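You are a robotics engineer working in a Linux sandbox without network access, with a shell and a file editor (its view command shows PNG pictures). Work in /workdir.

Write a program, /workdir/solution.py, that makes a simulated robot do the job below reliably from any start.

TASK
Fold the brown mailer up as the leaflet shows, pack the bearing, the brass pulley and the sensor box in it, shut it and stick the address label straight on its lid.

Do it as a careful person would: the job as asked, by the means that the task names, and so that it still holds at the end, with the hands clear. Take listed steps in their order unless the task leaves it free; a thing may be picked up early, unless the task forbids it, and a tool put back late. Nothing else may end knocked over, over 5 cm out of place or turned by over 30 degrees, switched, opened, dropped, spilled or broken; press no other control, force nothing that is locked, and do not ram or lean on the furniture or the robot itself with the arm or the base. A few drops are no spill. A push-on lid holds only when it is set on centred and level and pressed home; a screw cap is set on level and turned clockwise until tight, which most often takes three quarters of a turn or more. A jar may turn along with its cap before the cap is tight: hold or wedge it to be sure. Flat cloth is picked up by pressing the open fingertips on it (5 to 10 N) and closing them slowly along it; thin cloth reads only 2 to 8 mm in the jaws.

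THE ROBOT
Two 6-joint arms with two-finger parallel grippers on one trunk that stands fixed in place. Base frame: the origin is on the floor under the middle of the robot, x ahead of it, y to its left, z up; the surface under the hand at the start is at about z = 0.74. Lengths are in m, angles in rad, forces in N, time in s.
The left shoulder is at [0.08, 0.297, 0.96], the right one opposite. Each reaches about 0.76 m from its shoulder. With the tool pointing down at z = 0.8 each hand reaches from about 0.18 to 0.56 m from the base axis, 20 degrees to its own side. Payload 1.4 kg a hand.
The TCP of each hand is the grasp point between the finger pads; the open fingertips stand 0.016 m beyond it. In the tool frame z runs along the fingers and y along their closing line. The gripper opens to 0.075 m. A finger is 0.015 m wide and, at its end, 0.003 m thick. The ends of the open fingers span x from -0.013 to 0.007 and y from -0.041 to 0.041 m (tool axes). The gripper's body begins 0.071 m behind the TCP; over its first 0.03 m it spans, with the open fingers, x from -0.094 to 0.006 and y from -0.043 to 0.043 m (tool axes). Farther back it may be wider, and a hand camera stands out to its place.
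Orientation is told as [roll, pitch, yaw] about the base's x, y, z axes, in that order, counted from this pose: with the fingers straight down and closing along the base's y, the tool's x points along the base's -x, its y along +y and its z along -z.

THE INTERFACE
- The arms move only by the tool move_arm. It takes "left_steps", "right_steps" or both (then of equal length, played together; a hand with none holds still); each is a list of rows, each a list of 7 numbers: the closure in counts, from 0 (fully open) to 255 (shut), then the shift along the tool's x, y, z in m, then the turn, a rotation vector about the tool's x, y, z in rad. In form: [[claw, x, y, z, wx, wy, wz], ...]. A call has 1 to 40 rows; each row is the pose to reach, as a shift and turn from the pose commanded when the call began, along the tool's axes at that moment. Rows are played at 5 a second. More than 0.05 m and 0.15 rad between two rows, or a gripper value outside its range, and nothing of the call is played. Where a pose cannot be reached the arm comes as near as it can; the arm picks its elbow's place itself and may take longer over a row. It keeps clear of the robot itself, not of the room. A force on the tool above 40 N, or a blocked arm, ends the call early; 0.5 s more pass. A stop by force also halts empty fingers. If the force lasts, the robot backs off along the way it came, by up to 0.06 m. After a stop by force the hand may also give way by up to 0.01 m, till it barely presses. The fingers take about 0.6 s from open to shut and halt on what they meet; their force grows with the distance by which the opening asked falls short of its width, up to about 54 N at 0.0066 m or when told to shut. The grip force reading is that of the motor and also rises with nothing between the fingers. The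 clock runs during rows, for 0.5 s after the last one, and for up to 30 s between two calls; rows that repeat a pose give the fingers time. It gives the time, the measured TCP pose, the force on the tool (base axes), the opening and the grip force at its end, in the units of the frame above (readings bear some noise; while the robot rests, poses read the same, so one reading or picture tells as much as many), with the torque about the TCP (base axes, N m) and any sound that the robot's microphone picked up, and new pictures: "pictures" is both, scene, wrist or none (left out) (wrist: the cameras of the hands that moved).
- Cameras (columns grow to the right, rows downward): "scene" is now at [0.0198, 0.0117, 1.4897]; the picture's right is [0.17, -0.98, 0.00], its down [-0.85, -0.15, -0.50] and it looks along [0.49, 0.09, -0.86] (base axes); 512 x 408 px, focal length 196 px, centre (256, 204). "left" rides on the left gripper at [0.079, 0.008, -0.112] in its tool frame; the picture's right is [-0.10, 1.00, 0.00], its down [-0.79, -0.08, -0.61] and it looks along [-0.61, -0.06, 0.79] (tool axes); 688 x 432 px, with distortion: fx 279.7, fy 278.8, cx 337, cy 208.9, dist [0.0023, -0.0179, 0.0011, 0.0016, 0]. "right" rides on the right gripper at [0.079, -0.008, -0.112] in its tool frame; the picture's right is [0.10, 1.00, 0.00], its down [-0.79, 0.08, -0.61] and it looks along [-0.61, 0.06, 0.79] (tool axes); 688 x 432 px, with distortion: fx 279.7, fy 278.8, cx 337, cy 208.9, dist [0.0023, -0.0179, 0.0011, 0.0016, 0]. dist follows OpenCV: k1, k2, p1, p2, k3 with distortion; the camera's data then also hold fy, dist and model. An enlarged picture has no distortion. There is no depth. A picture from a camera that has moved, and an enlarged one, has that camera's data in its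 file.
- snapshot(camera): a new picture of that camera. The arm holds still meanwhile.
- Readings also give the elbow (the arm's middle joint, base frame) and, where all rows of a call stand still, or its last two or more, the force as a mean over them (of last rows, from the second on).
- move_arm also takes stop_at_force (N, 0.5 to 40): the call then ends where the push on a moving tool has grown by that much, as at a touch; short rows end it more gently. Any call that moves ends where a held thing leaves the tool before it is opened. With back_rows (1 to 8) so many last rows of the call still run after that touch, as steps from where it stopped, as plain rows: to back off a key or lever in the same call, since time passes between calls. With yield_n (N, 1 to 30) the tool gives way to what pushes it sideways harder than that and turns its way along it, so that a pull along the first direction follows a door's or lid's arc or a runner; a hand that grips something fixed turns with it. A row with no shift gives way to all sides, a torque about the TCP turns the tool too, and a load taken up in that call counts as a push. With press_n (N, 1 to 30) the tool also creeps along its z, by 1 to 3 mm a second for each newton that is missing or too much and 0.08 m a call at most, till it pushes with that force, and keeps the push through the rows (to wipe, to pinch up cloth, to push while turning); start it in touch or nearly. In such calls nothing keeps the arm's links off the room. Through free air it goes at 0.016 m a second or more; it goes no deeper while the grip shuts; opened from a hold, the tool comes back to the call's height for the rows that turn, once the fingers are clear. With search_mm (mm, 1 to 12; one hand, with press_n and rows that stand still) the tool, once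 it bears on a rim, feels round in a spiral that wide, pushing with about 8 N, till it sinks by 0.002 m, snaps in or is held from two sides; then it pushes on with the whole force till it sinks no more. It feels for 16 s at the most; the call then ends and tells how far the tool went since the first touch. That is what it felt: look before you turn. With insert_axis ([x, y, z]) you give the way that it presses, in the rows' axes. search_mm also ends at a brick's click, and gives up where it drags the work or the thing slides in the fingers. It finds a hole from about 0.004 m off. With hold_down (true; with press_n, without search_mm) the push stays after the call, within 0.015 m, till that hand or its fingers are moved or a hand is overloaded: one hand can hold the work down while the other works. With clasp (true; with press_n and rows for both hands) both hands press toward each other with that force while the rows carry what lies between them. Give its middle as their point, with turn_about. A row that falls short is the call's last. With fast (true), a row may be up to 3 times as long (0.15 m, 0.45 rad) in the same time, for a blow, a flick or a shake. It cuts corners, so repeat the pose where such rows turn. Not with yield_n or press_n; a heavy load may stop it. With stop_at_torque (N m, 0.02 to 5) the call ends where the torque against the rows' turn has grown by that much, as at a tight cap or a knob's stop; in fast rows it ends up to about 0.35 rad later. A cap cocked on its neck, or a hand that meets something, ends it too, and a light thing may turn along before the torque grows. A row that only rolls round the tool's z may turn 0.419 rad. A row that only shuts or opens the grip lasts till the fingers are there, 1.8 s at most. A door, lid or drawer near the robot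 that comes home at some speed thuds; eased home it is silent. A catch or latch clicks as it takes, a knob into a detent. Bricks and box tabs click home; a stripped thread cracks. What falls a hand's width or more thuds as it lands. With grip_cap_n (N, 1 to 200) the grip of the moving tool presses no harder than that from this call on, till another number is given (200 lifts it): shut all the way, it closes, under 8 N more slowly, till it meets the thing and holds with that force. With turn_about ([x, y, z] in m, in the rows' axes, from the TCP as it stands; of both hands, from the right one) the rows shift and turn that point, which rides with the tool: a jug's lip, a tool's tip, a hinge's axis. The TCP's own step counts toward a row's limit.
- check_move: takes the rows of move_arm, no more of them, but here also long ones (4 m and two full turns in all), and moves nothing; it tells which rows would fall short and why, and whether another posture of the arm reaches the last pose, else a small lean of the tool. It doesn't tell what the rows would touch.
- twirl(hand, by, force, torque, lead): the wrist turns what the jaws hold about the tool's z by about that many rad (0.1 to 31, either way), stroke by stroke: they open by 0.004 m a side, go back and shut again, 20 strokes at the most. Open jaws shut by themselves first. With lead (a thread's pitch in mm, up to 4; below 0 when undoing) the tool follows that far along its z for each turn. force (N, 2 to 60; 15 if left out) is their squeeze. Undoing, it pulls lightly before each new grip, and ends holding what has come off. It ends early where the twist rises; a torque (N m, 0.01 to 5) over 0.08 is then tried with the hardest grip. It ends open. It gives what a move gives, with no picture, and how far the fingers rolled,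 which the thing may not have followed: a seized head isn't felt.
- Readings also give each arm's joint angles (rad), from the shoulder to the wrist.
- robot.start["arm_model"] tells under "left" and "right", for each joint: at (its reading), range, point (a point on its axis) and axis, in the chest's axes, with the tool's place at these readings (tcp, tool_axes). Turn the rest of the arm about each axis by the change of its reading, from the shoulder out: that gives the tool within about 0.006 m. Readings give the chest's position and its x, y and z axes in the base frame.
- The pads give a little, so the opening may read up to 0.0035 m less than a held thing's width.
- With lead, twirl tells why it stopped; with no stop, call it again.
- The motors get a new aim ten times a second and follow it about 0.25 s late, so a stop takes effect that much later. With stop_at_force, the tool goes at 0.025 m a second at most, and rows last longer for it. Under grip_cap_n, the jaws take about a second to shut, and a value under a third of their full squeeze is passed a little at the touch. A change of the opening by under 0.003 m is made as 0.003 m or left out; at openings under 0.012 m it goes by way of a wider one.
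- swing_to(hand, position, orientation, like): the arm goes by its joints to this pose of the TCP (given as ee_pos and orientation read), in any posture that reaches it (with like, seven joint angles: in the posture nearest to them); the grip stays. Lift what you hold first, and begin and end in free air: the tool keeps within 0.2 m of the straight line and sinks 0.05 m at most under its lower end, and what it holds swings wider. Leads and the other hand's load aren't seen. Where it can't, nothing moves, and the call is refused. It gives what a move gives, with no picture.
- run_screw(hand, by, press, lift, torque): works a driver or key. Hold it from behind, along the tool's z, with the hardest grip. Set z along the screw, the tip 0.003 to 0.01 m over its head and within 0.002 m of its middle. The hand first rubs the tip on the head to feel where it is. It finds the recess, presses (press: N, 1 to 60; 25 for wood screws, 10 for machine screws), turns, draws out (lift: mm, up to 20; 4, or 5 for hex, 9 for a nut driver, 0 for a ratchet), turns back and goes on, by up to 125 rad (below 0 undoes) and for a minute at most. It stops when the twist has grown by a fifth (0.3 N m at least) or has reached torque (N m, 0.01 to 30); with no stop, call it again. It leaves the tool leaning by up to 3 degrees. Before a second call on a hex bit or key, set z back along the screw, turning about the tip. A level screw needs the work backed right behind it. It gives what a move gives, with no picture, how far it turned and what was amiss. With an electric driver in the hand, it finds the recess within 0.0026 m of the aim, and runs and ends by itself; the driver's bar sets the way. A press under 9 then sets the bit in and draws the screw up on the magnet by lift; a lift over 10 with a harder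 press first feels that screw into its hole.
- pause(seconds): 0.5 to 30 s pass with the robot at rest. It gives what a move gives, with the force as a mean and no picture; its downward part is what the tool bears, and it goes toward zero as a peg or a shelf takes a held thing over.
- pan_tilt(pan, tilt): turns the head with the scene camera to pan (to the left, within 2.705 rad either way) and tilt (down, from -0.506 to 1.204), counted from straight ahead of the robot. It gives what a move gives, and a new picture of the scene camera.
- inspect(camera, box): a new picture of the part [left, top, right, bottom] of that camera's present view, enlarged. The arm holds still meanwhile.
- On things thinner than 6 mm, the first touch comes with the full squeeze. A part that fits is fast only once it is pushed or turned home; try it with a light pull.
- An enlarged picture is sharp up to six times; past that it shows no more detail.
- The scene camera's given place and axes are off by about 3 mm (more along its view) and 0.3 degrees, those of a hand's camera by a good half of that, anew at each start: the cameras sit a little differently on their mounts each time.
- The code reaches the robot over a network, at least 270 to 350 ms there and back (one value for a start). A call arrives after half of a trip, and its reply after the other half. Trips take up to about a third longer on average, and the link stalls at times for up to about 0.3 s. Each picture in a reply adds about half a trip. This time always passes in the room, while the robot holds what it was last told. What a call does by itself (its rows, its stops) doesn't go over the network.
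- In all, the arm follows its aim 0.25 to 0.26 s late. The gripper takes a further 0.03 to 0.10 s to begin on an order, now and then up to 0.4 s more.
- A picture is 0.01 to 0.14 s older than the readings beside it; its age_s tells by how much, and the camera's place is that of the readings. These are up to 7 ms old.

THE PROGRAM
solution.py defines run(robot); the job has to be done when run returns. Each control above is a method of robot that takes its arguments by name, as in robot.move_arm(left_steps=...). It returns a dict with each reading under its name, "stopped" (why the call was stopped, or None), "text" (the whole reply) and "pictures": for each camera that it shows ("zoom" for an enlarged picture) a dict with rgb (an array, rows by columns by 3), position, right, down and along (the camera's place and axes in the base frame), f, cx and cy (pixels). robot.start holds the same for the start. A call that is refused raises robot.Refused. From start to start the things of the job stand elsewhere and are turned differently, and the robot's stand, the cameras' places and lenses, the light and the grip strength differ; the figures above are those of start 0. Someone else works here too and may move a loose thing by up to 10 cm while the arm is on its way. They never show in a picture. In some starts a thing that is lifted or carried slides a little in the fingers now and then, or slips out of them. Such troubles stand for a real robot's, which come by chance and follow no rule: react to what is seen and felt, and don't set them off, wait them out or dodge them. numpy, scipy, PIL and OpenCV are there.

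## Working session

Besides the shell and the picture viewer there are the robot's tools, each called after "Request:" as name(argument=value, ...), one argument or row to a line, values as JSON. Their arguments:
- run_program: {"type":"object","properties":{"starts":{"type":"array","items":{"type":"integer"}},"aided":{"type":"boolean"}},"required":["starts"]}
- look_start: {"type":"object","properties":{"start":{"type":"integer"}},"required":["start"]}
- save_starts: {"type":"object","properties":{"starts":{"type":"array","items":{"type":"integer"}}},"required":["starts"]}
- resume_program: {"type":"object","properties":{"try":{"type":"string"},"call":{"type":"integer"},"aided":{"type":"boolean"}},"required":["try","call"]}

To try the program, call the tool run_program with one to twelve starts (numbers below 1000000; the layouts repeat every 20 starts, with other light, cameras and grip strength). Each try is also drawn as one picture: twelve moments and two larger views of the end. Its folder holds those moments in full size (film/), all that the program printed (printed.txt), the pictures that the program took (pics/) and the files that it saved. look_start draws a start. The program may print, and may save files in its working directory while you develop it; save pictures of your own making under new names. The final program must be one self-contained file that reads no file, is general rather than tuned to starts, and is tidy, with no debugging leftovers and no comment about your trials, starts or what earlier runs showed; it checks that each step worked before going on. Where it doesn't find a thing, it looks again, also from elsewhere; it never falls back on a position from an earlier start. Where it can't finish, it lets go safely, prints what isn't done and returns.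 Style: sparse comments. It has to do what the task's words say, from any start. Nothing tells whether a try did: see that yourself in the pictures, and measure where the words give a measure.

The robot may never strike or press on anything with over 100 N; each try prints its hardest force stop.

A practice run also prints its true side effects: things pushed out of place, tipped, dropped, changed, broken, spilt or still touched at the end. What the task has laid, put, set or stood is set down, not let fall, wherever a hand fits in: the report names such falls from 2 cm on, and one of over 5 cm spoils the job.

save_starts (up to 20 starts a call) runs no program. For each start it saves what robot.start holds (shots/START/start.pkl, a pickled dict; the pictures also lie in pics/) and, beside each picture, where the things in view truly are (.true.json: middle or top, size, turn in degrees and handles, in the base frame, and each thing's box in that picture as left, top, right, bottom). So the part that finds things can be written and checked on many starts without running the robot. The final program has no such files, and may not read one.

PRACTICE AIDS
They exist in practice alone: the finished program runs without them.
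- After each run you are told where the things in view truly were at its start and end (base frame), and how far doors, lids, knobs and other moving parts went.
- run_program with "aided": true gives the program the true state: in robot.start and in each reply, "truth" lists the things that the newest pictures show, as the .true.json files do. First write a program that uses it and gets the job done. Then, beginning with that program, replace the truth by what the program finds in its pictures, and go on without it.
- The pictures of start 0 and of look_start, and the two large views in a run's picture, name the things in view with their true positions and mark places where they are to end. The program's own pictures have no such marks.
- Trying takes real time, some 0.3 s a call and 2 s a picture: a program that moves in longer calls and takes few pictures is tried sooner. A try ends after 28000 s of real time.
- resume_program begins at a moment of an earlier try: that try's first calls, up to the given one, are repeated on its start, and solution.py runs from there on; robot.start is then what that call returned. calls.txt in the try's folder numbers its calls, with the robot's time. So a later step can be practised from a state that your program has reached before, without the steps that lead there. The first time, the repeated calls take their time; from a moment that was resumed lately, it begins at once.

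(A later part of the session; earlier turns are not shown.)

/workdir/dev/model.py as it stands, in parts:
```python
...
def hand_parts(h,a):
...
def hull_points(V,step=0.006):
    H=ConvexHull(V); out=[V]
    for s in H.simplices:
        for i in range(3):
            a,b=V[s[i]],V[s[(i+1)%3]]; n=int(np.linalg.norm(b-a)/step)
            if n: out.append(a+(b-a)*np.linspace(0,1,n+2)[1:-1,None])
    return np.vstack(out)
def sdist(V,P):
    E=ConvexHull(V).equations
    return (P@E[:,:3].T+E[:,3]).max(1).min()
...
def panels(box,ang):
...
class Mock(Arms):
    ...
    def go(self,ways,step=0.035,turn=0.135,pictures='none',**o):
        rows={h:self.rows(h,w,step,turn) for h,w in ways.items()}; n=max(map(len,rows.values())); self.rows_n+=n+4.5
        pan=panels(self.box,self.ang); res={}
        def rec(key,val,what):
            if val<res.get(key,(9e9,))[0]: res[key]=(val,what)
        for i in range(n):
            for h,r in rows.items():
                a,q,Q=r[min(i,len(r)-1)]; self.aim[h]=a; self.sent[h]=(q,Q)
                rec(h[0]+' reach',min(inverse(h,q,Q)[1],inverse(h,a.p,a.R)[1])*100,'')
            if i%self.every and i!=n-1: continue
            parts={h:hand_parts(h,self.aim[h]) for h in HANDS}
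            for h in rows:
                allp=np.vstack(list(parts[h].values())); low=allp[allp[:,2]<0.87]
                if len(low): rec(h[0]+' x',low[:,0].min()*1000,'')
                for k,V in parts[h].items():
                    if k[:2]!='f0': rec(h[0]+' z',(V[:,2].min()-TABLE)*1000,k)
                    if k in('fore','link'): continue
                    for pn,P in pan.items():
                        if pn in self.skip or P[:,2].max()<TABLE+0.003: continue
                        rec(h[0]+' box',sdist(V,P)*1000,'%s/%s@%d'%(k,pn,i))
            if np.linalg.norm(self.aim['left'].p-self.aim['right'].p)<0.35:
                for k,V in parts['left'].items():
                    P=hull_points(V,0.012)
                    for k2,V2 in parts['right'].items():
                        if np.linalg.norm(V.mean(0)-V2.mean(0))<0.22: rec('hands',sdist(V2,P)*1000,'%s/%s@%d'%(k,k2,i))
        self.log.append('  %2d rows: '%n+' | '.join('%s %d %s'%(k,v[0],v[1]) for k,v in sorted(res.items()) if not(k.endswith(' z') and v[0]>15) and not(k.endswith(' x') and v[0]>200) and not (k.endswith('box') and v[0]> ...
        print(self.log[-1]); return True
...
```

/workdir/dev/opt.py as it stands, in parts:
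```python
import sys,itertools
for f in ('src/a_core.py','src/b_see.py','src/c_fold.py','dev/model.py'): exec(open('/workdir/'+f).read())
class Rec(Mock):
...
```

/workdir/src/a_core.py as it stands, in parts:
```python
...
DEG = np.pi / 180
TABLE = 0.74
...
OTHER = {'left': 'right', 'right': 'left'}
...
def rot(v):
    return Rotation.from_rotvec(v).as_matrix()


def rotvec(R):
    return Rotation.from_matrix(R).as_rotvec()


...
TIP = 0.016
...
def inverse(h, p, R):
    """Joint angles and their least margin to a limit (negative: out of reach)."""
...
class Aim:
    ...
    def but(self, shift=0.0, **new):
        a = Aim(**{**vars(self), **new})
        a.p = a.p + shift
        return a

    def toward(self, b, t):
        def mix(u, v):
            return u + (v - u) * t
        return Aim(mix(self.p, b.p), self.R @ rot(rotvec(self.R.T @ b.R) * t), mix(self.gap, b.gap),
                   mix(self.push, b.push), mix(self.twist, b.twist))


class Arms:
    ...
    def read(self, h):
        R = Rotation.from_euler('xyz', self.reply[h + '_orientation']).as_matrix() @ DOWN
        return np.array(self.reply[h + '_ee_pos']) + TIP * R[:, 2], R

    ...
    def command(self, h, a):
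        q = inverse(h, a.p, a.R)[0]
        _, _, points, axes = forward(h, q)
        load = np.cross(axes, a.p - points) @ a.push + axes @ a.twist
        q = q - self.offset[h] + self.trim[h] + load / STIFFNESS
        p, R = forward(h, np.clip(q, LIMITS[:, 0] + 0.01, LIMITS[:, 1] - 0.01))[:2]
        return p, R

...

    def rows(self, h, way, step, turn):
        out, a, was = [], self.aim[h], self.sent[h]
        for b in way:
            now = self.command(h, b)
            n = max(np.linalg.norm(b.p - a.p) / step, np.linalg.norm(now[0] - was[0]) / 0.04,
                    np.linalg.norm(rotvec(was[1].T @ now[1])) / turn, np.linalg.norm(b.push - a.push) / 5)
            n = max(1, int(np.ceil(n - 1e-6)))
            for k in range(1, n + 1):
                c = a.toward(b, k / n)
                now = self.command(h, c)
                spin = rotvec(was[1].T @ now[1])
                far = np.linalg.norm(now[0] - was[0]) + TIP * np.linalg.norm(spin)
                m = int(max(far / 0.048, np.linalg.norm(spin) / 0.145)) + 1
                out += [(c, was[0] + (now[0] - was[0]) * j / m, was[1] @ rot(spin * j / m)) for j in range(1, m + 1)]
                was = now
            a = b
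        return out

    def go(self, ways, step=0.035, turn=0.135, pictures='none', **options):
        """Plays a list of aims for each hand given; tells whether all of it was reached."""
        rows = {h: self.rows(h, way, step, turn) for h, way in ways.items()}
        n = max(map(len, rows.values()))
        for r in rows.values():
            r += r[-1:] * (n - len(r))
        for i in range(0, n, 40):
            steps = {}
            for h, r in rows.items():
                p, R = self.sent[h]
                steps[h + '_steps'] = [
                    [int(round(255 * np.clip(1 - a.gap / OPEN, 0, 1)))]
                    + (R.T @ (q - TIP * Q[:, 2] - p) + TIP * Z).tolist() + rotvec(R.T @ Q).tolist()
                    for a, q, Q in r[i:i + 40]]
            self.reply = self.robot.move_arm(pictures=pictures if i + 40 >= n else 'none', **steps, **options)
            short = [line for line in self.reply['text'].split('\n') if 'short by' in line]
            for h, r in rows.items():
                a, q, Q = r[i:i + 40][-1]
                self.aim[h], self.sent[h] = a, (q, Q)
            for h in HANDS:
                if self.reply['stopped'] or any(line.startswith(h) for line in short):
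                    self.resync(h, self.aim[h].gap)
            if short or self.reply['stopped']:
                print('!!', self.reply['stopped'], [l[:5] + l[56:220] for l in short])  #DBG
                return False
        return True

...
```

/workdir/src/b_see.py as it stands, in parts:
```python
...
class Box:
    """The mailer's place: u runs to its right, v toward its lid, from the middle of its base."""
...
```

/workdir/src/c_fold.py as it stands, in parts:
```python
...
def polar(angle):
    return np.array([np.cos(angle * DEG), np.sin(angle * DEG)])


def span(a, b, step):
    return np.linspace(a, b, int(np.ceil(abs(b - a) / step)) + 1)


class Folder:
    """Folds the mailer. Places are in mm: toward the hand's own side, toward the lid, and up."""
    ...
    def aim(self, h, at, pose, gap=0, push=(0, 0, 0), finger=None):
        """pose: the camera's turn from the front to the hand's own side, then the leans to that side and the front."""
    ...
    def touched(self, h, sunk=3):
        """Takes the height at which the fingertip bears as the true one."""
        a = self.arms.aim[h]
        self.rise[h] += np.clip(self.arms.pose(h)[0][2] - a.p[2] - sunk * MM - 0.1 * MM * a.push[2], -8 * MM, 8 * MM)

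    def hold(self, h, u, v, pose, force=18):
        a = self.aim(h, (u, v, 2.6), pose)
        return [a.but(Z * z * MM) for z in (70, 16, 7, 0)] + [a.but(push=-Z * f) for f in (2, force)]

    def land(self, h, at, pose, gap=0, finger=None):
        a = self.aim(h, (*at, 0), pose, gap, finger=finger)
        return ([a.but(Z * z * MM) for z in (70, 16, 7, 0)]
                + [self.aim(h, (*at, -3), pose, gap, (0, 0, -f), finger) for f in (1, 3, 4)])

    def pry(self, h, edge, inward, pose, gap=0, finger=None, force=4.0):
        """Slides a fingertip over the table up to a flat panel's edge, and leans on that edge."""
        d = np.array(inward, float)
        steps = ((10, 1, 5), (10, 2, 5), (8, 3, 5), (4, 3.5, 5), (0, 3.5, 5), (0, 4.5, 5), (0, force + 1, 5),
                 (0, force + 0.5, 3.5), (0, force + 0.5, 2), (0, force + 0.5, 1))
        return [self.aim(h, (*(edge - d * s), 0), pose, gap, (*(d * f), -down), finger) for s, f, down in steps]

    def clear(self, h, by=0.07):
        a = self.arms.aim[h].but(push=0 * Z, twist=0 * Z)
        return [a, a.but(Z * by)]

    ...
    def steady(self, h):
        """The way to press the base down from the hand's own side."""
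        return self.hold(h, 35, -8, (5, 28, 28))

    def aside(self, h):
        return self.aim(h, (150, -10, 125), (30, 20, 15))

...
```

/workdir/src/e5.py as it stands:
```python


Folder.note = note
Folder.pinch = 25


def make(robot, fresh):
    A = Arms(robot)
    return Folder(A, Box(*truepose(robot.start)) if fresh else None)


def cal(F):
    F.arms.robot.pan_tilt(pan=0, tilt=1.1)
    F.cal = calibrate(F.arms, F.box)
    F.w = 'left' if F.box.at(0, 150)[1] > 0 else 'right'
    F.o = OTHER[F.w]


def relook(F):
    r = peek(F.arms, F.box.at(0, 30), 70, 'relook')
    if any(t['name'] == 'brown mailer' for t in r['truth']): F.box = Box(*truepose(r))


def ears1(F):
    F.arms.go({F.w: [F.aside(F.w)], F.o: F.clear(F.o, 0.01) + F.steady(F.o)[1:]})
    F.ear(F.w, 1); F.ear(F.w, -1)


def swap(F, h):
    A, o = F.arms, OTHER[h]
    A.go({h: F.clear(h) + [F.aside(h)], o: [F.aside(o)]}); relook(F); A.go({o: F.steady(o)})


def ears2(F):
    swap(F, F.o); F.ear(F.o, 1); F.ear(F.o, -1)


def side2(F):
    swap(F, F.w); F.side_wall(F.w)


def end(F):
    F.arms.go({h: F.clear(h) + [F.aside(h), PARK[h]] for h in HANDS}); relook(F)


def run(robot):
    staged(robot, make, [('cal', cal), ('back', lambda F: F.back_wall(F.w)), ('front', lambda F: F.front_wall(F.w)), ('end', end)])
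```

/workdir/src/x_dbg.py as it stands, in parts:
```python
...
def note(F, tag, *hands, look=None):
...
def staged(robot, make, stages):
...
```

```bash
cd /workdir; ./lg 028; ./wz 028 w 4 0.55
```

```text
## /workdir/runs/028_start1/log.txt
resumed cal mismatch 0.0004 10.5 10.5
 5 [14] hold: l [45 16 3] err [ 5 -4 -2] gap 0
 6 [18] landed: r [ 59 -97 4] err [-1 2 4] gap 36 rise 1.3
 8 [21] push: r [ 63 -82 5] err [2 6 1] gap 36
 10 [24] light: r [ 62 -81 5] err [2 6 1] gap 36
 12 [26] up: r [ 54 -64 23] err [-6 24 6] gap 36
 | [0.372, -0.028, 0.741] yaw -99.0 tilt 0
 17 [32] landed: r [ 34 -120 2] err [-1 -1 2] gap 0 rise 1.0
 19 [35] push: r [ 36 -101 2] err [1 7 0] gap 0
 21 [37] light: r [ 35 -101 2] err [0 8 0] gap 0
 23 [40] up: r [ 29 -81 20] err [-6 27 6] gap 0
 | [0.374, -0.028, 0.741] yaw -97.0 tilt 0
== after test call 26 real 110
```

View /tmp/m.png

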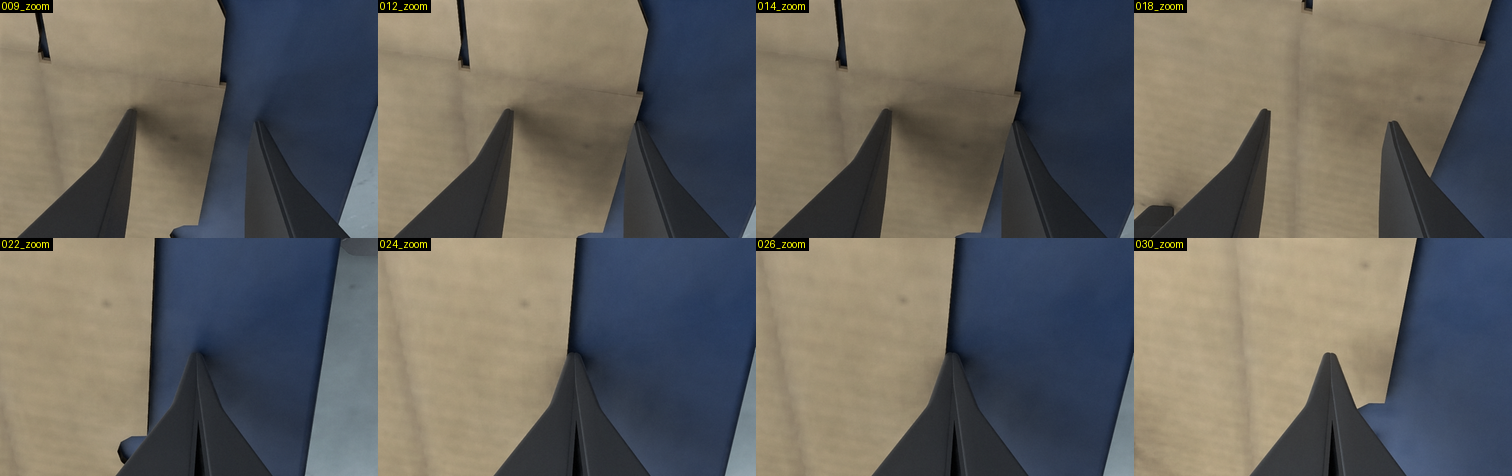

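```bash
cd /workdir; python3 - <<'E'
s=open('src/a_core.py').read()
old=s[s.index("    def rows(self, h, way, step, turn):"):s.index("        n = max(map(len, rows.values()))")]
new='''    def rows(self, h, a, b, n):
        out, was = [], self.command(h, a)
        for k in range(1, n + 1):
            c = a.toward(b, k / n)
            now = self.command(h, c)
            out.append((c, *now))
        return out

    def count(self, h, a, b, step, turn):
        was, now = self.command(h, a), self.command(h, b)
        n = max(np.linalg.norm(b.p - a.p) / step, np.linalg.norm(now[0] - was[0]) / 0.04,
                np.linalg.norm(rotvec(was[1].T @ now[1])) / turn, np.linalg.norm(b.push - a.push) / 5)
        return max(1, int(np.ceil(n - 1e-6)))

    def plan(self, ways, step, turn):
        """Rows for each hand; ways with equally many aims keep in step."""
        legs = {h: list(zip([self.aim[h]] + way[:-1], way)) for h, way in ways.items()}
        counts = {h: [self.count(h, a, b, step, turn) for a, b in legs[h]] for h in ways}
        if len(set(map(len, ways.values()))) == 1:
            counts = dict.fromkeys(ways, np.max(list(counts.values()), 0))
        rows = {h: [] for h in ways}
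        for h in ways:
            p, R = self.sent[h]
            for (a, b), n in zip(legs[h], counts[h]):
                for k in range(1, n + 1):
                    c = a.toward(b, k / n)
                    q, Q = self.command(h, c)
                    spin = rotvec(R.T @ Q)
                    far = np.linalg.norm(q - p) + TIP * np.linalg.norm(spin)
                    m = int(max(far / 0.048, np.linalg.norm(spin) / 0.145)) + 1
                    rows[h] += [(c, p + (q - p) * j / m, R @ rot(spin * j / m)) for j in range(1, m + 1)]
                    p, R = q, Q
        return rows

    def go(self, ways, step=0.035, turn=0.135, pictures='none', **options):
        """Plays a list of aims for each hand given; tells whether all of it was reached."""
        rows = self.plan(ways, step, turn)
'''
new=new[new.index("    def count"):]
s=s.replace(old,new)
open('src/a_core.py','w').write(s)
s=open('dev/model.py').read()
s=s.replace("rows={h:self.rows(h,w,step,turn) for h,w in ways.items()}","rows=self.plan(ways,step,turn)")
open('dev/model.py','w').write(s)

s=open('src/c_fold.py').read()
old=s[s.index("    def pry(self"):s.index("    def clear(self")]
new='''    def pry(self, h, hinge, inward, length, pose, thrust, lift, angle):
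        """Presses a pad on the edge of a flat panel and turns the panel up by friction."""
        A, o, d = self.arms, OTHER[h], np.array([*inward, 0.0])
        hinge = np.array([*hinge, 0.0])

        def at(t, out=0.0, push=(0, 0), spin=(0, 0)):
            c, s = polar(t)
            radial, across = s * Z - c * d, c * Z + s * d
            f = push[0] * d - push[1] * Z - spin[0] * radial + spin[1] * across
            return self.aim(h, hinge + (length + out) * radial, pose, 36, f, -d)

        way = [at(0, s, (f, 5)) for s, f in ((10, 1), (10, 2), (8, 3), (4, 3.5), (0, 3.5), (0, 4.5))]
        way += [at(0, 0, (f, 5)) for f in span(5.5, max(5.5, thrust), 2.5)]
        way += [at(0, 0, (thrust, down)) for down in (3.5, 2, 0.5)]
        way += [at(t, spin=(thrust * (1 - t / 300), lift * min(1, t / 8))) for t in (0, 2, 4, 7, *span(11, angle, 7))]
        way += [at(angle, spin=(thrust / 3, lift)), at(angle - 15), at(angle - 20, 14)]
        still = A.aim[o]
        A.go({h: way[:-3], o: [still.but(push=still.push - 0.4 * a.push * [1, 1, 0]) for a in way[:-3]]})
        self.note('pried', h, o, look=hinge[:2])
        A.go({h: way[-3:], o: [still] * 3})
        self.note('let go', h, o, look=hinge[:2])
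        return at

'''
s=s.replace(old,new)
open('src/c_fold.py','w').write(s)
E
cat > src/e6.py <<'E'
exec(open('/workdir/src/e5.py').read())


def test(F):
    A, h, o = F.arms, F.w, F.o
    pose = (0, 10, 32)
    A.go({h: F.land(h, (133, 169), pose, 36, X), o: F.hold(o, 45, 169, (45, 30, 25))}); F.touched(h); F.note('landed', h, o)
    F.pry(h, (77, 169), (-1, 0), 45, pose, 8, 2, 60)
    pose = (90, 20, 10)
    A.go({h: F.clear(h) + [F.aside(h)] + F.land(h, (25, -117), pose, 36, -Y), o: F.clear(o, 0.03) + F.hold(o, 15, 25, (25, 35, 15), 22)[1:]}); F.touched(h); F.note('landed', h, o)
    F.pry(h, (25, -51.5), (0, 1), 54.2, pose, 13, 3, 55)
    pose = (0, 10, 18)
    A.go({h: F.clear(h) + [F.aside(h)] + F.land(h, (212, -25), pose, 36, X), o: F.clear(o, 0.02) + F.steady(o)[1:]}); F.touched(h); F.note('landed', h, o)
    F.pry(h, (88.3, -25), (-1, 0), 112.2, pose, 5.5, 1, 45)


def run(robot):
    staged(robot, make, [('cal', cal), ('test', test)])
E
./mk e6
cat > dev/chk.py <<'E'
import sys
for f in ('src/a_core.py','src/b_see.py','src/c_fold.py','dev/model.py'): exec(open('/workdir/'+f).read())
x,y,yaw=map(float,sys.argv[2:5]) if len(sys.argv)>2 else (0.371,-0.027,-99)
box=Box((x,y),yaw*DEG); A=Mock(box); F=Folder(A,box); F.pinch=25; F.w='right'; F.o='left'
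F.note=lambda t,*a,**k:print(t)
F.touched=lambda h:None
exec(open('/workdir/src/e6.py').read().split('\n',1)[1]) 
exec(sys.argv[1])
print(A.rows_n/5)
E
python3 dev/chk.py 'test(F)'
```

```text
smoke ok: == after test call 21 real 4
  27 rows: hands 34 body/f2+1@20 | l reach -3  | r reach 17 
landed
  23 rows: hands 19 body/f3+1@22 | l reach 4 
pried
   3 rows: hands 19 body/f3+1@0 | l reach 4 
let go
  24 rows: hands 2 cam/f2-1@18 | l reach 1 
landed
  25 rows: hands -7 fore/j5@24
pried
   5 rows: hands -7 fore/j5@0
let go
  22 rows: hands -5 fore/j5@2
landed
  20 rows: hands 87 j5/f2+1@19
pried
   3 rows: hands 87 j5/f2+1@0
let go
38.5
```

```bash
cd /workdir; cat dev/opt.py; cat > dev/opt2.py <<'E'
import sys,itertools
for f in ('src/a_core.py','src/b_see.py','src/c_fold.py','dev/model.py'): exec(open('/workdir/'+f).read())
box=Box((0.36,0.0),-90*DEG); A=Mock(box); F=Folder(A,box)
def clear(a,b,ang={}):
    pa,pb=hand_parts('right',a),hand_parts('left',b); m=(9,)
    for k,V in pa.items():
        P=hull_points(V,0.015)
        for k2,V2 in pb.items():
            if np.linalg.norm(V.mean(0)-V2.mean(0))<0.24: m=min(m,(sdist(V2,P),k,k2))
    return m
def boxclear(h,a,ang,skip=()):
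    pan=panels(box,ang); m=(9,)
    for k,V in hand_parts(h,a).items():
        if k in('fore','link'): continue
        if k[:2]!='f0': m=min(m,(V[:,2].min()-TABLE,k,'table'))
        for pn,P in pan.items():
            if pn not in skip and P[:,2].max()>TABLE+0.003: m=min(m,(sdist(V,P),k,pn))
    return m
def reach(h,a): return min(inverse(h,*A.command(h,a))[1],inverse(h,a.p,a.R)[1])
def fmt(m): return '%d %s/%s'%(m[0]*1000,*m[1:]) if len(m)>1 else '-'
exec(sys.argv[1])
E
python3 dev/opt2.py '
W=[F.aim("right",(u,169,z),(0,10,32),36,(-8,0,0),X) for u,z in((122,0),(98,40))]
print([round(reach("right",w),2) for w in W])
R=[]
for u,v,yaw,out,front in itertools.product((30,55),(125,150),(30,60,90),(15,25,35),(20,30,40)):
    b=F.hold("left",u,v,(yaw,out,front),14)[-1]; r=reach("left",b)
    if r>0.3:
        c=min(clear(w,b) for w in W); R.append((min(c[0]*1000/40,r/0.45),u,v,yaw,out,front,round(r,2),fmt(c),fmt(boxclear("left",b,{}))))
for r in sorted(R)[::-1][:8]: print(r)
ang=dict(back=80,lid=-40,rwing=45)
for uw,pw in ((25,(90,20,10)),(25,(90,35,10)),(25,(90,30,15)),(-20,(90,35,12))):
  W=[F.aim("right",(uw,v,z),pw,36,(0,12,0),-Y) for v,z in((-106,0),(-82,44))]
  print(uw,pw,[round(reach("right",w),2) for w in W],min(np.vstack(list(hand_parts("right",W[0]).values()))[:,0]))
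  R=[]
  for u,v,yaw,out,front in itertools.product((0,20,40),(20,),(25,50,75,100),(20,35),(0,12,25)):
    b=F.hold("left",u,v,(yaw,out,front),22)[-1]; r=reach("left",b)
    if r>0.3:
        c=min(clear(w,b) for w in W); bc=boxclear("left",b,ang); R.append((round(min(c[0]*1000/30,r/0.45,bc[0]/0.015,1)-(u+uw)/300,2),u,v,yaw,out,front,round(r,2),fmt(c),fmt(bc)))
  for r in sorted(R)[::-1][:3]: print(r)
'
```

```text
import sys,itertools
for f in ('src/a_core.py','src/b_see.py','src/c_fold.py','dev/model.py'): exec(open('/workdir/'+f).read())
class Rec(Mock):
    def go(self,ways,step=0.035,turn=0.135,pictures='none',**o):
        for h,w in ways.items():
            r=self.rows(h,w,step,turn); self.aim[h]=r[-1][0]; self.sent[h]=r[-1][1:]
            if h=='right': self.seen+=[x[0] for x in r[::2]+r[-1:]]
        return True
box=Box((0.36,0.0),-90*DEG); A=Rec(box); F=Folder(A,box); F.pinch=25
F.note=lambda *a,**k:None; F.touched=lambda h:None
def sweep(fn):
    A.seen=[]; A.aim['right']=F.aside('right'); A.sent['right']=A.command('right',A.aim['right']); fn()
    P=np.vstack([hull_points(V,0.012) for a in A.seen for V in hand_parts('right',a).values()])
    return P[P[:,1]>-0.07]
def best(name,W,angs,**grid):
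    B=np.vstack([P[P[:,2]>TABLE+0.005] for a in angs for P in panels(box,a).values()]); res=[]
    W=W[np.unique(np.round(W/0.004),axis=0,return_index=True)[1]]
    for u,v,yaw,out,fr in itertools.product(*grid.values()):
        a=F.aim('left',(u,v,2.6),(yaw,out,fr)); parts=hand_parts('left',a)
        def d(P):
            m=(9,'')
            for k,V in parts.items():
                Q=P[((P>V.min(0)-0.04)&(P<V.max(0)+0.04)).all(1)]
                if len(Q): m=min(m,(sdist(V,Q),k))
            return m
        db=d(B)
        if db[0]<0.003: continue
        dw=d(W); allp=np.vstack(list(parts.values())); x=allp[allp[:,2]<0.87][:,0].min(); z=min(V[:,2].min() for k,V in parts.items() if k[0]!='f')-TABLE
        res.append((min(db[0]*1.5,dw[0]),(u,v,yaw,out,fr),'box %d %s hands %d %s x %d z %d'%(db[0]*1000,db[1],dw[0]*1000,dw[1],x*1000,z*1000)))
    print(name); [print('  ',r[1],r[2]) for r in sorted(res)[::-1][:6]]
if __name__=='__main__':
  b=dict(back=80,lid=-40,rwing=45); G=dict(u=(25,35,45),v=(-10,0,10),yaw=(0,15,30,50),out=(25,32,40),fr=(18,25,32))

  W=sweep(lambda:(F.ear('right',1),F.ear('right',-1)))

  b2=dict(back=80,lid=-40,lwing=45,front=80,lfe=88,lbe=88)
  best('ears2',W,[b2],**G)
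  W=sweep(lambda:F.side_wall('right'))
  best('side',W,[dict(b2,lout=90,ltop=90,lin=90,front=90,back=90),dict(b2,lwing=0)],**G)
[np.float64(0.51), np.float64(0.4)]
(np.float64(0.8313930911364592), 55, 150, 30, 35, 30, np.float64(0.76), '33 body/f2-1', '24 f1+1/table')
(np.float64(0.8033949743877), 55, 150, 30, 35, 20, np.float64(0.51), '32 body/f2-1', '25 f1+1/table')
(np.float64(0.7658114623315088), 55, 150, 30, 35, 40, np.float64(1.05), '30 j5/f2-1', '23 f1+1/table')
(np.float64(0.6353700694550685), 55, 125, 30, 35, 30, np.float64(0.94), '25 body/f2-1', '24 f1+1/table')
(np.float64(0.5914862169207737), 55, 125, 30, 35, 20, np.float64(0.7), '23 body/f2-1', '25 f1+1/table')
(np.float64(0.5802191051987668), 55, 125, 30, 35, 40, np.float64(1.17), '23 j5/f2-1', '23 f1+1/table')
(np.float64(0.5548009468760134), 55, 150, 30, 25, 20, np.float64(0.34), '22 f2+1/f2-1', '27 f1+1/table')
(np.float64(0.47579447270358066), 30, 125, 30, 35, 40, np.float64(1.13), '19 j5/f2-1', '23 f1+1/table')
25 (90, 20, 10) [np.float64(1.05), np.float64(0.95)] 0.11362235708132132
(np.float64(-0.14), 40, 20, 25, 35, 25, np.float64(0.97), '2 j5/link', '6 body/lid')
(np.float64(-0.26), 40, 20, 50, 35, 12, np.float64(1.14), '-1 j5/link', '5 body/lid')
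(np.float64(-0.34), 40, 20, 50, 35, 0, np.float64(1.03), '9 j5/fore', '-1 body/lid')
25 (90, 35, 10) [np.float64(0.81), np.float64(0.92)] 0.1030498730066608
(np.float64(0.45), 40, 20, 75, 35, 0, np.float64(1.04), '22 f2-1/body', '9 body/lwing')
(np.float64(0.3), 20, 20, 50, 35, 12, np.float64(1.12), '15 j5/link', '6 body/lid')
(np.float64(0.28), 20, 20, 25, 35, 25, np.float64(1.03), '18 f1-1/body', '6 body/lid')
25 (90, 30, 15) [np.float64(0.86), np.float64(0.97)] 0.10095792005496962
(np.float64(0.42), 40, 20, 75, 35, 0, np.float64(1.04), '19 j5/fore', '9 body/lwing')
(np.float64(0.27), 20, 20, 25, 35, 25, np.float64(1.03), '12 j5/link', '6 body/lid')
(np.float64(0.21), 20, 20, 50, 35, 12, np.float64(1.12), '10 j5/link', '6 body/lid')
-20 (90, 35, 12) [np.float64(0.96), np.float64(1.07)] 0.104558578228546
(np.float64(0.03), 40, 20, 25, 35, 25, np.float64(0.97), '2 j5/link', '6 body/lid')
(np.float64(-0.04), 40, 20, 50, 35, 12, np.float64(1.14), '0 j5/fore', '5 body/lid')
(np.float64(-0.16), 40, 20, 75, 35, 0, np.float64(1.04), '-2 j5/fore', '9 body/lwing')
```

```bash
cd /workdir; python3 dev/opt2.py '
for uw,pw in ((25,(90,35,10)),(25,(90,42,10)),(25,(110,35,10)),(40,(90,35,10))):
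  W=[F.aim("right",(uw,v,z),pw,36,(0,12,0),-Y) for v,z in((-106,0),(-82,44))]
  W2=[F.aim("right",(60,-15,28),(90,30,10),36,(0,0,-5),-Y)]
  print(uw,pw,[round(reach("right",w),2) for w in W],fmt(boxclear("right",W[0],{})))
  R=[]
  for u,v,yaw,out,front in itertools.product((10,30,50),(22,),(25,50,75,100),(35,42),(-12,0,12)):
    b=F.hold("left",u,v,(yaw,out,front),24)[-1]; r=reach("left",b)
    if r>0.3:
        c=min(clear(w,b) for w in W); c2=clear(W2[0],b); bc=boxclear("left",b,{}); R.append((round(min(c[0]*1000/25,c2[0]*1000/25,r/0.45,bc[0]/0.015,1)-(u+uw)/300,2),u,v,yaw,out,front,round(r,2),fmt(c),fmt(c2),fmt(bc)))
  for r in sorted(R)[::-1][:3]: print(r)
'
```

```text
25 (90, 35, 10) [np.float64(0.81), np.float64(0.92)] 23 f1+1/table
(0.75, 50, 22, 25, 42, 12, np.float64(1.03), '37 f2-1/body', '26 f2-1/body', '23 f1+1/table')
(0.75, 50, 22, 25, 42, 0, np.float64(1.1), '40 f2-1/body', '32 f2-1/body', '23 f1+1/table')
(0.75, 50, 22, 25, 42, -12, np.float64(0.97), '45 f2-1/f2-1', '38 f2-1/body', '23 f1+1/table')
25 (90, 42, 10) [np.float64(0.68), np.float64(0.79)] 22 f1+1/table
(0.75, 50, 22, 25, 42, 12, np.float64(1.03), '47 f2-1/f2-1', '26 f2-1/body', '23 f1+1/table')
(0.75, 50, 22, 25, 42, 0, np.float64(1.1), '52 f2-1/f2-1', '32 f2-1/body', '23 f1+1/table')
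(0.75, 50, 22, 25, 42, -12, np.float64(0.97), '54 f2-1/f2-1', '38 f2-1/body', '23 f1+1/table')
25 (110, 35, 10) [np.float64(0.77), np.float64(0.89)] 23 f1+1/table
(0.75, 50, 22, 25, 42, 12, np.float64(1.03), '46 f2-1/f2-1', '26 f2-1/body', '23 f1+1/table')
(0.75, 50, 22, 25, 42, 0, np.float64(1.1), '47 f2-1/f2-1', '32 f2-1/body', '23 f1+1/table')
(0.75, 50, 22, 25, 42, -12, np.float64(0.97), '49 f2-1/f2-1', '38 f2-1/body', '23 f1+1/table')
40 (90, 35, 10) [np.float64(0.76), np.float64(0.87)] 23 f1+1/table
(0.7, 50, 22, 25, 42, 12, np.float64(1.03), '49 f2-1/f2-1', '26 f2-1/body', '23 f1+1/table')
(0.7, 50, 22, 25, 42, 0, np.float64(1.1), '47 f2-1/f2-1', '32 f2-1/body', '23 f1+1/table')
(0.7, 50, 22, 25, 42, -12, np.float64(0.97), '55 f2-1/f2-1', '38 f2-1/body', '23 f1+1/table')
```

```bash
cd /workdir; cat > src/e6.py <<'E'
exec(open('/workdir/src/e5.py').read())


def test(F):
    A, h, o = F.arms, F.w, F.o
    pose = (90, 35, 10)
    A.go({h: [F.aside(h)] + F.land(h, (22, -117), pose, 36, -Y), o: F.hold(o, 50, 22, (25, 42, 0), 24)}); F.touched(h); F.note('landed', h, o)
    F.pry(h, (22, -51.5), (0, 1), 54.2, pose, 13, 3, 55)
    pose = (0, 10, 32)
    A.go({h: F.clear(h) + [F.aside(h)] + F.land(h, (133, 169), pose, 36, X), o: F.clear(o, 0.03) + F.hold(o, 55, 155, (30, 35, 30))[1:]}); F.touched(h); F.note('landed', h, o)
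    F.pry(h, (77, 169), (-1, 0), 45, pose, 8, 2, 60)
    pose = (0, 10, 18)
    A.go({h: F.clear(h) + [F.aside(h)] + F.land(h, (212, -25), pose, 36, X), o: F.clear(o, 0.02) + F.steady(o)[1:]}); F.touched(h); F.note('landed', h, o)
    F.pry(h, (88.3, -25), (-1, 0), 112.2, pose, 5.5, 1, 45)


def run(robot):
    staged(robot, make, [('cal', cal), ('test', test)])
E
./mk e6; python3 dev/chk.py 'test(F)'
```

```text
smoke ok: == after test call 21 real 4
  26 rows: hands 22 motor/f2-1@16 | l reach 13  | r reach 16 
landed
  25 rows: hands 30 link/f2-1@24
pried
   5 rows: hands 30 link/f2-1@0
let go
  24 rows: hands 15 fore/f2-1@2 | l reach 34 
landed
  23 rows: hands 47 body/f2+1@22 | l reach 35 
pried
   3 rows: hands 47 body/f2+1@0 | l reach 35 
let go
  20 rows: hands 68 body/f2+1@0 | l reach 33 
landed
  20 rows: hands 87 j5/f2+1@19
pried
   3 rows: hands 87 j5/f2+1@0
let go
37.9
```

Request:
resume_program(
  try="022_start1",
  call=4,
  aided=true,
)

```text
start 1: the program ran to its end; ended at 63 s after 19 calls; force stops 0; side effects: none; picture: runs/029_start1/film.png
truly, at the start (base frame, m): brown mailer middle [0.371, -0.027, 0.741], turned -99.0 degrees; bearing middle [0.399, 0.262, 0.749], turned -117.0 degrees; brown mailer inside top [0.375, -0.028, 0.743], turned -99.0 degrees; brass pulley middle [0.486, 0.278, 0.753], turned -111.0 degrees; sensor box middle [0.547, 0.114, 0.753], turned 149.0 degrees; address label middle [0.46, -0.329, 0.815], turned -91.0 degrees; brown mailer right front ear middle [0.278, -0.121, 0.741], turned to -0.0 degrees (shut 90.0, open 0.0); brown mailer right outer wall middle [0.353, -0.141, 0.741], turned to -0.0 degrees (shut 90.0, open 0.0); brown mailer right wall top middle [0.348,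 -0.17, 0.741], turned to -0.0 degrees (shut 90.0, open 0.0); brown mailer front wall middle [0.294, -0.015, 0.741], turned to 0.0 degrees (shut 90.0, open 0.0); brown mailer right inner wall middle [0.343, -0.199, 0.741], turned to -0.0 degrees (shut 90.0, open 0.0); brown mailer right back ear middle [0.43, -0.145, 0.741], turned to 0.0 degrees (shut 90.0, open 0.0); brown mailer left front ear middle [0.313, 0.091, 0.741], turned to -0.0 degrees (shut 90.0, open 0.0); brown mailer back wall middle [0.448, -0.04, 0.741], turned to -0.0 degrees (shut 90.0, open 0.0); brown mailer left inner wall middle [0.399, 0.144, 0.741], turned to -0.0 degrees (shut 90.0, open 0.0); brown mailer left wall top middle [0.394, 0.116, 0.741], turned to -0.0 degrees (shut 90.0, open 0.0)
truly, at the end (base frame, m): brown mailer middle [0.38, -0.03, 0.741], turned -92.0 degrees; brown mailer inside top [0.384, -0.03, 0.743], turned -92.0 degrees; brass pulley middle [0.486, 0.278, 0.753], turned -111.0 degrees; sensor box middle [0.547, 0.118, 0.753], turned 153.0 degrees; address label middle [0.46, -0.329, 0.815], turned -91.0 degrees; label feeder middle [0.504, -0.33, 0.777], turned -91.0 degrees; brown mailer right inner wall middle [0.373, -0.204, 0.742], turned to -0.0 degrees (shut 90.0, open 0.0)
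truly, parts that move: brown mailer right front ear turns from 90 (shut) to 0 (open) degrees: -0 at the start, -0 to -0 on the way, 0 at the end; brown mailer right outer wall turns from 90 (shut) to 0 (open) degrees: -0 at the start, -0 to 0.7 on the way, 0.2 at the end; brown mailer right wall top turns from 90 (shut) to 0 (open) degrees: -0 at the start, -0.1 to -0 on the way, -0.1 at the end; brown mailer front wall turns from 90 (shut) to 0 (open) degrees: 0 at the start, 0 to 0.1 on the way, 0.1 at the end; brown mailer right inner wall turns from 90 (shut) to 0 (open) degrees: -0 at the start, -0 to -0 on the way, -0 at the end; brown mailer right back ear turns from 90 (shut) to 0 (open) degrees: 0 at the start, 0 to 0.2 on the way, 0.2 at the end; brown mailer left front ear turns from 90 (shut) to 0 (open) degrees: -0 at the start, -0 to 0.4 on the way, 0.4 at the end; brown mailer back wall turns from 90 (shut) to 0 (open) degrees: -0 at the start, -0 to 0.2 on the way, 0 at the end
```

```bash
cd /workdir; ./lg 029; ./wz 029 s 3 0.7
```

```text
## /workdir/runs/029_start1/log.txt
resumed cal mismatch 0.0004 10.5 10.5
 5 [16] landed: r [ 21 -98 5] err [-1 1 4] gap 36 rise 1.4 l [53 19 2] err [ 3 -3 -3] gap 0 rise 0.0
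 6 [22] pried: r [ 28 -20 51] err [ 5 45 2] gap 36 l [53 18 1] err [ 3 -4 -4] gap 0
 row=1 | [0.38, -0.03, 0.741] yaw -93.0 tilt 0
 9 [25] let go: r [ 22 -88 45] err [-1 2 1] gap 36 l [52 22 2] err [ 2 0 -3] gap 0
 | [0.38, -0.03, 0.741] yaw -93.0 tilt 0
 11 [32] landed: r [113 164 -1] err [-2 -5 -3] gap 36 rise -3.9 l [ 55 148 3] err [ 0 -7 -2] gap 0 rise 0.0
 12 [37] pried: r [ 50 160 34] err [-31 -9 -5] gap 36 l [ 52 148 4] err [-3 -7 -2] gap 0
 row=1 | [0.38, -0.03, 0.742] yaw -93.0 tilt 0
 14 [40] let go: r [101 168 38] err [-3 0 0] gap 36 l [ 55 148 3] err [ 0 -7 -2] gap 0
 row=1 | [0.38, -0.03, 0.742] yaw -93.0 tilt 0
 16 [45] landed: r [192 -23 1] err [-2 2 6] gap 36 rise -0.9 l [ 40 -11 3] err [ 5 -3 -2] gap 0 rise 0.0
 17 [50] pried: r [128 -22 79] err [-21 3 -1] gap 36 l [ 38 -11 3] err [ 3 -3 -2] gap 0
 | [0.38, -0.03, 0.741] yaw -92.0 tilt 0
 19 [52] let go: r [183 -27 54] err [-2 -2 0] gap 36 l [ 39 -11 3] err [ 4 -3 -2] gap 0
 | [0.38, -0.03, 0.741] yaw -92.0 tilt 0
== after test call 21 real 129
```

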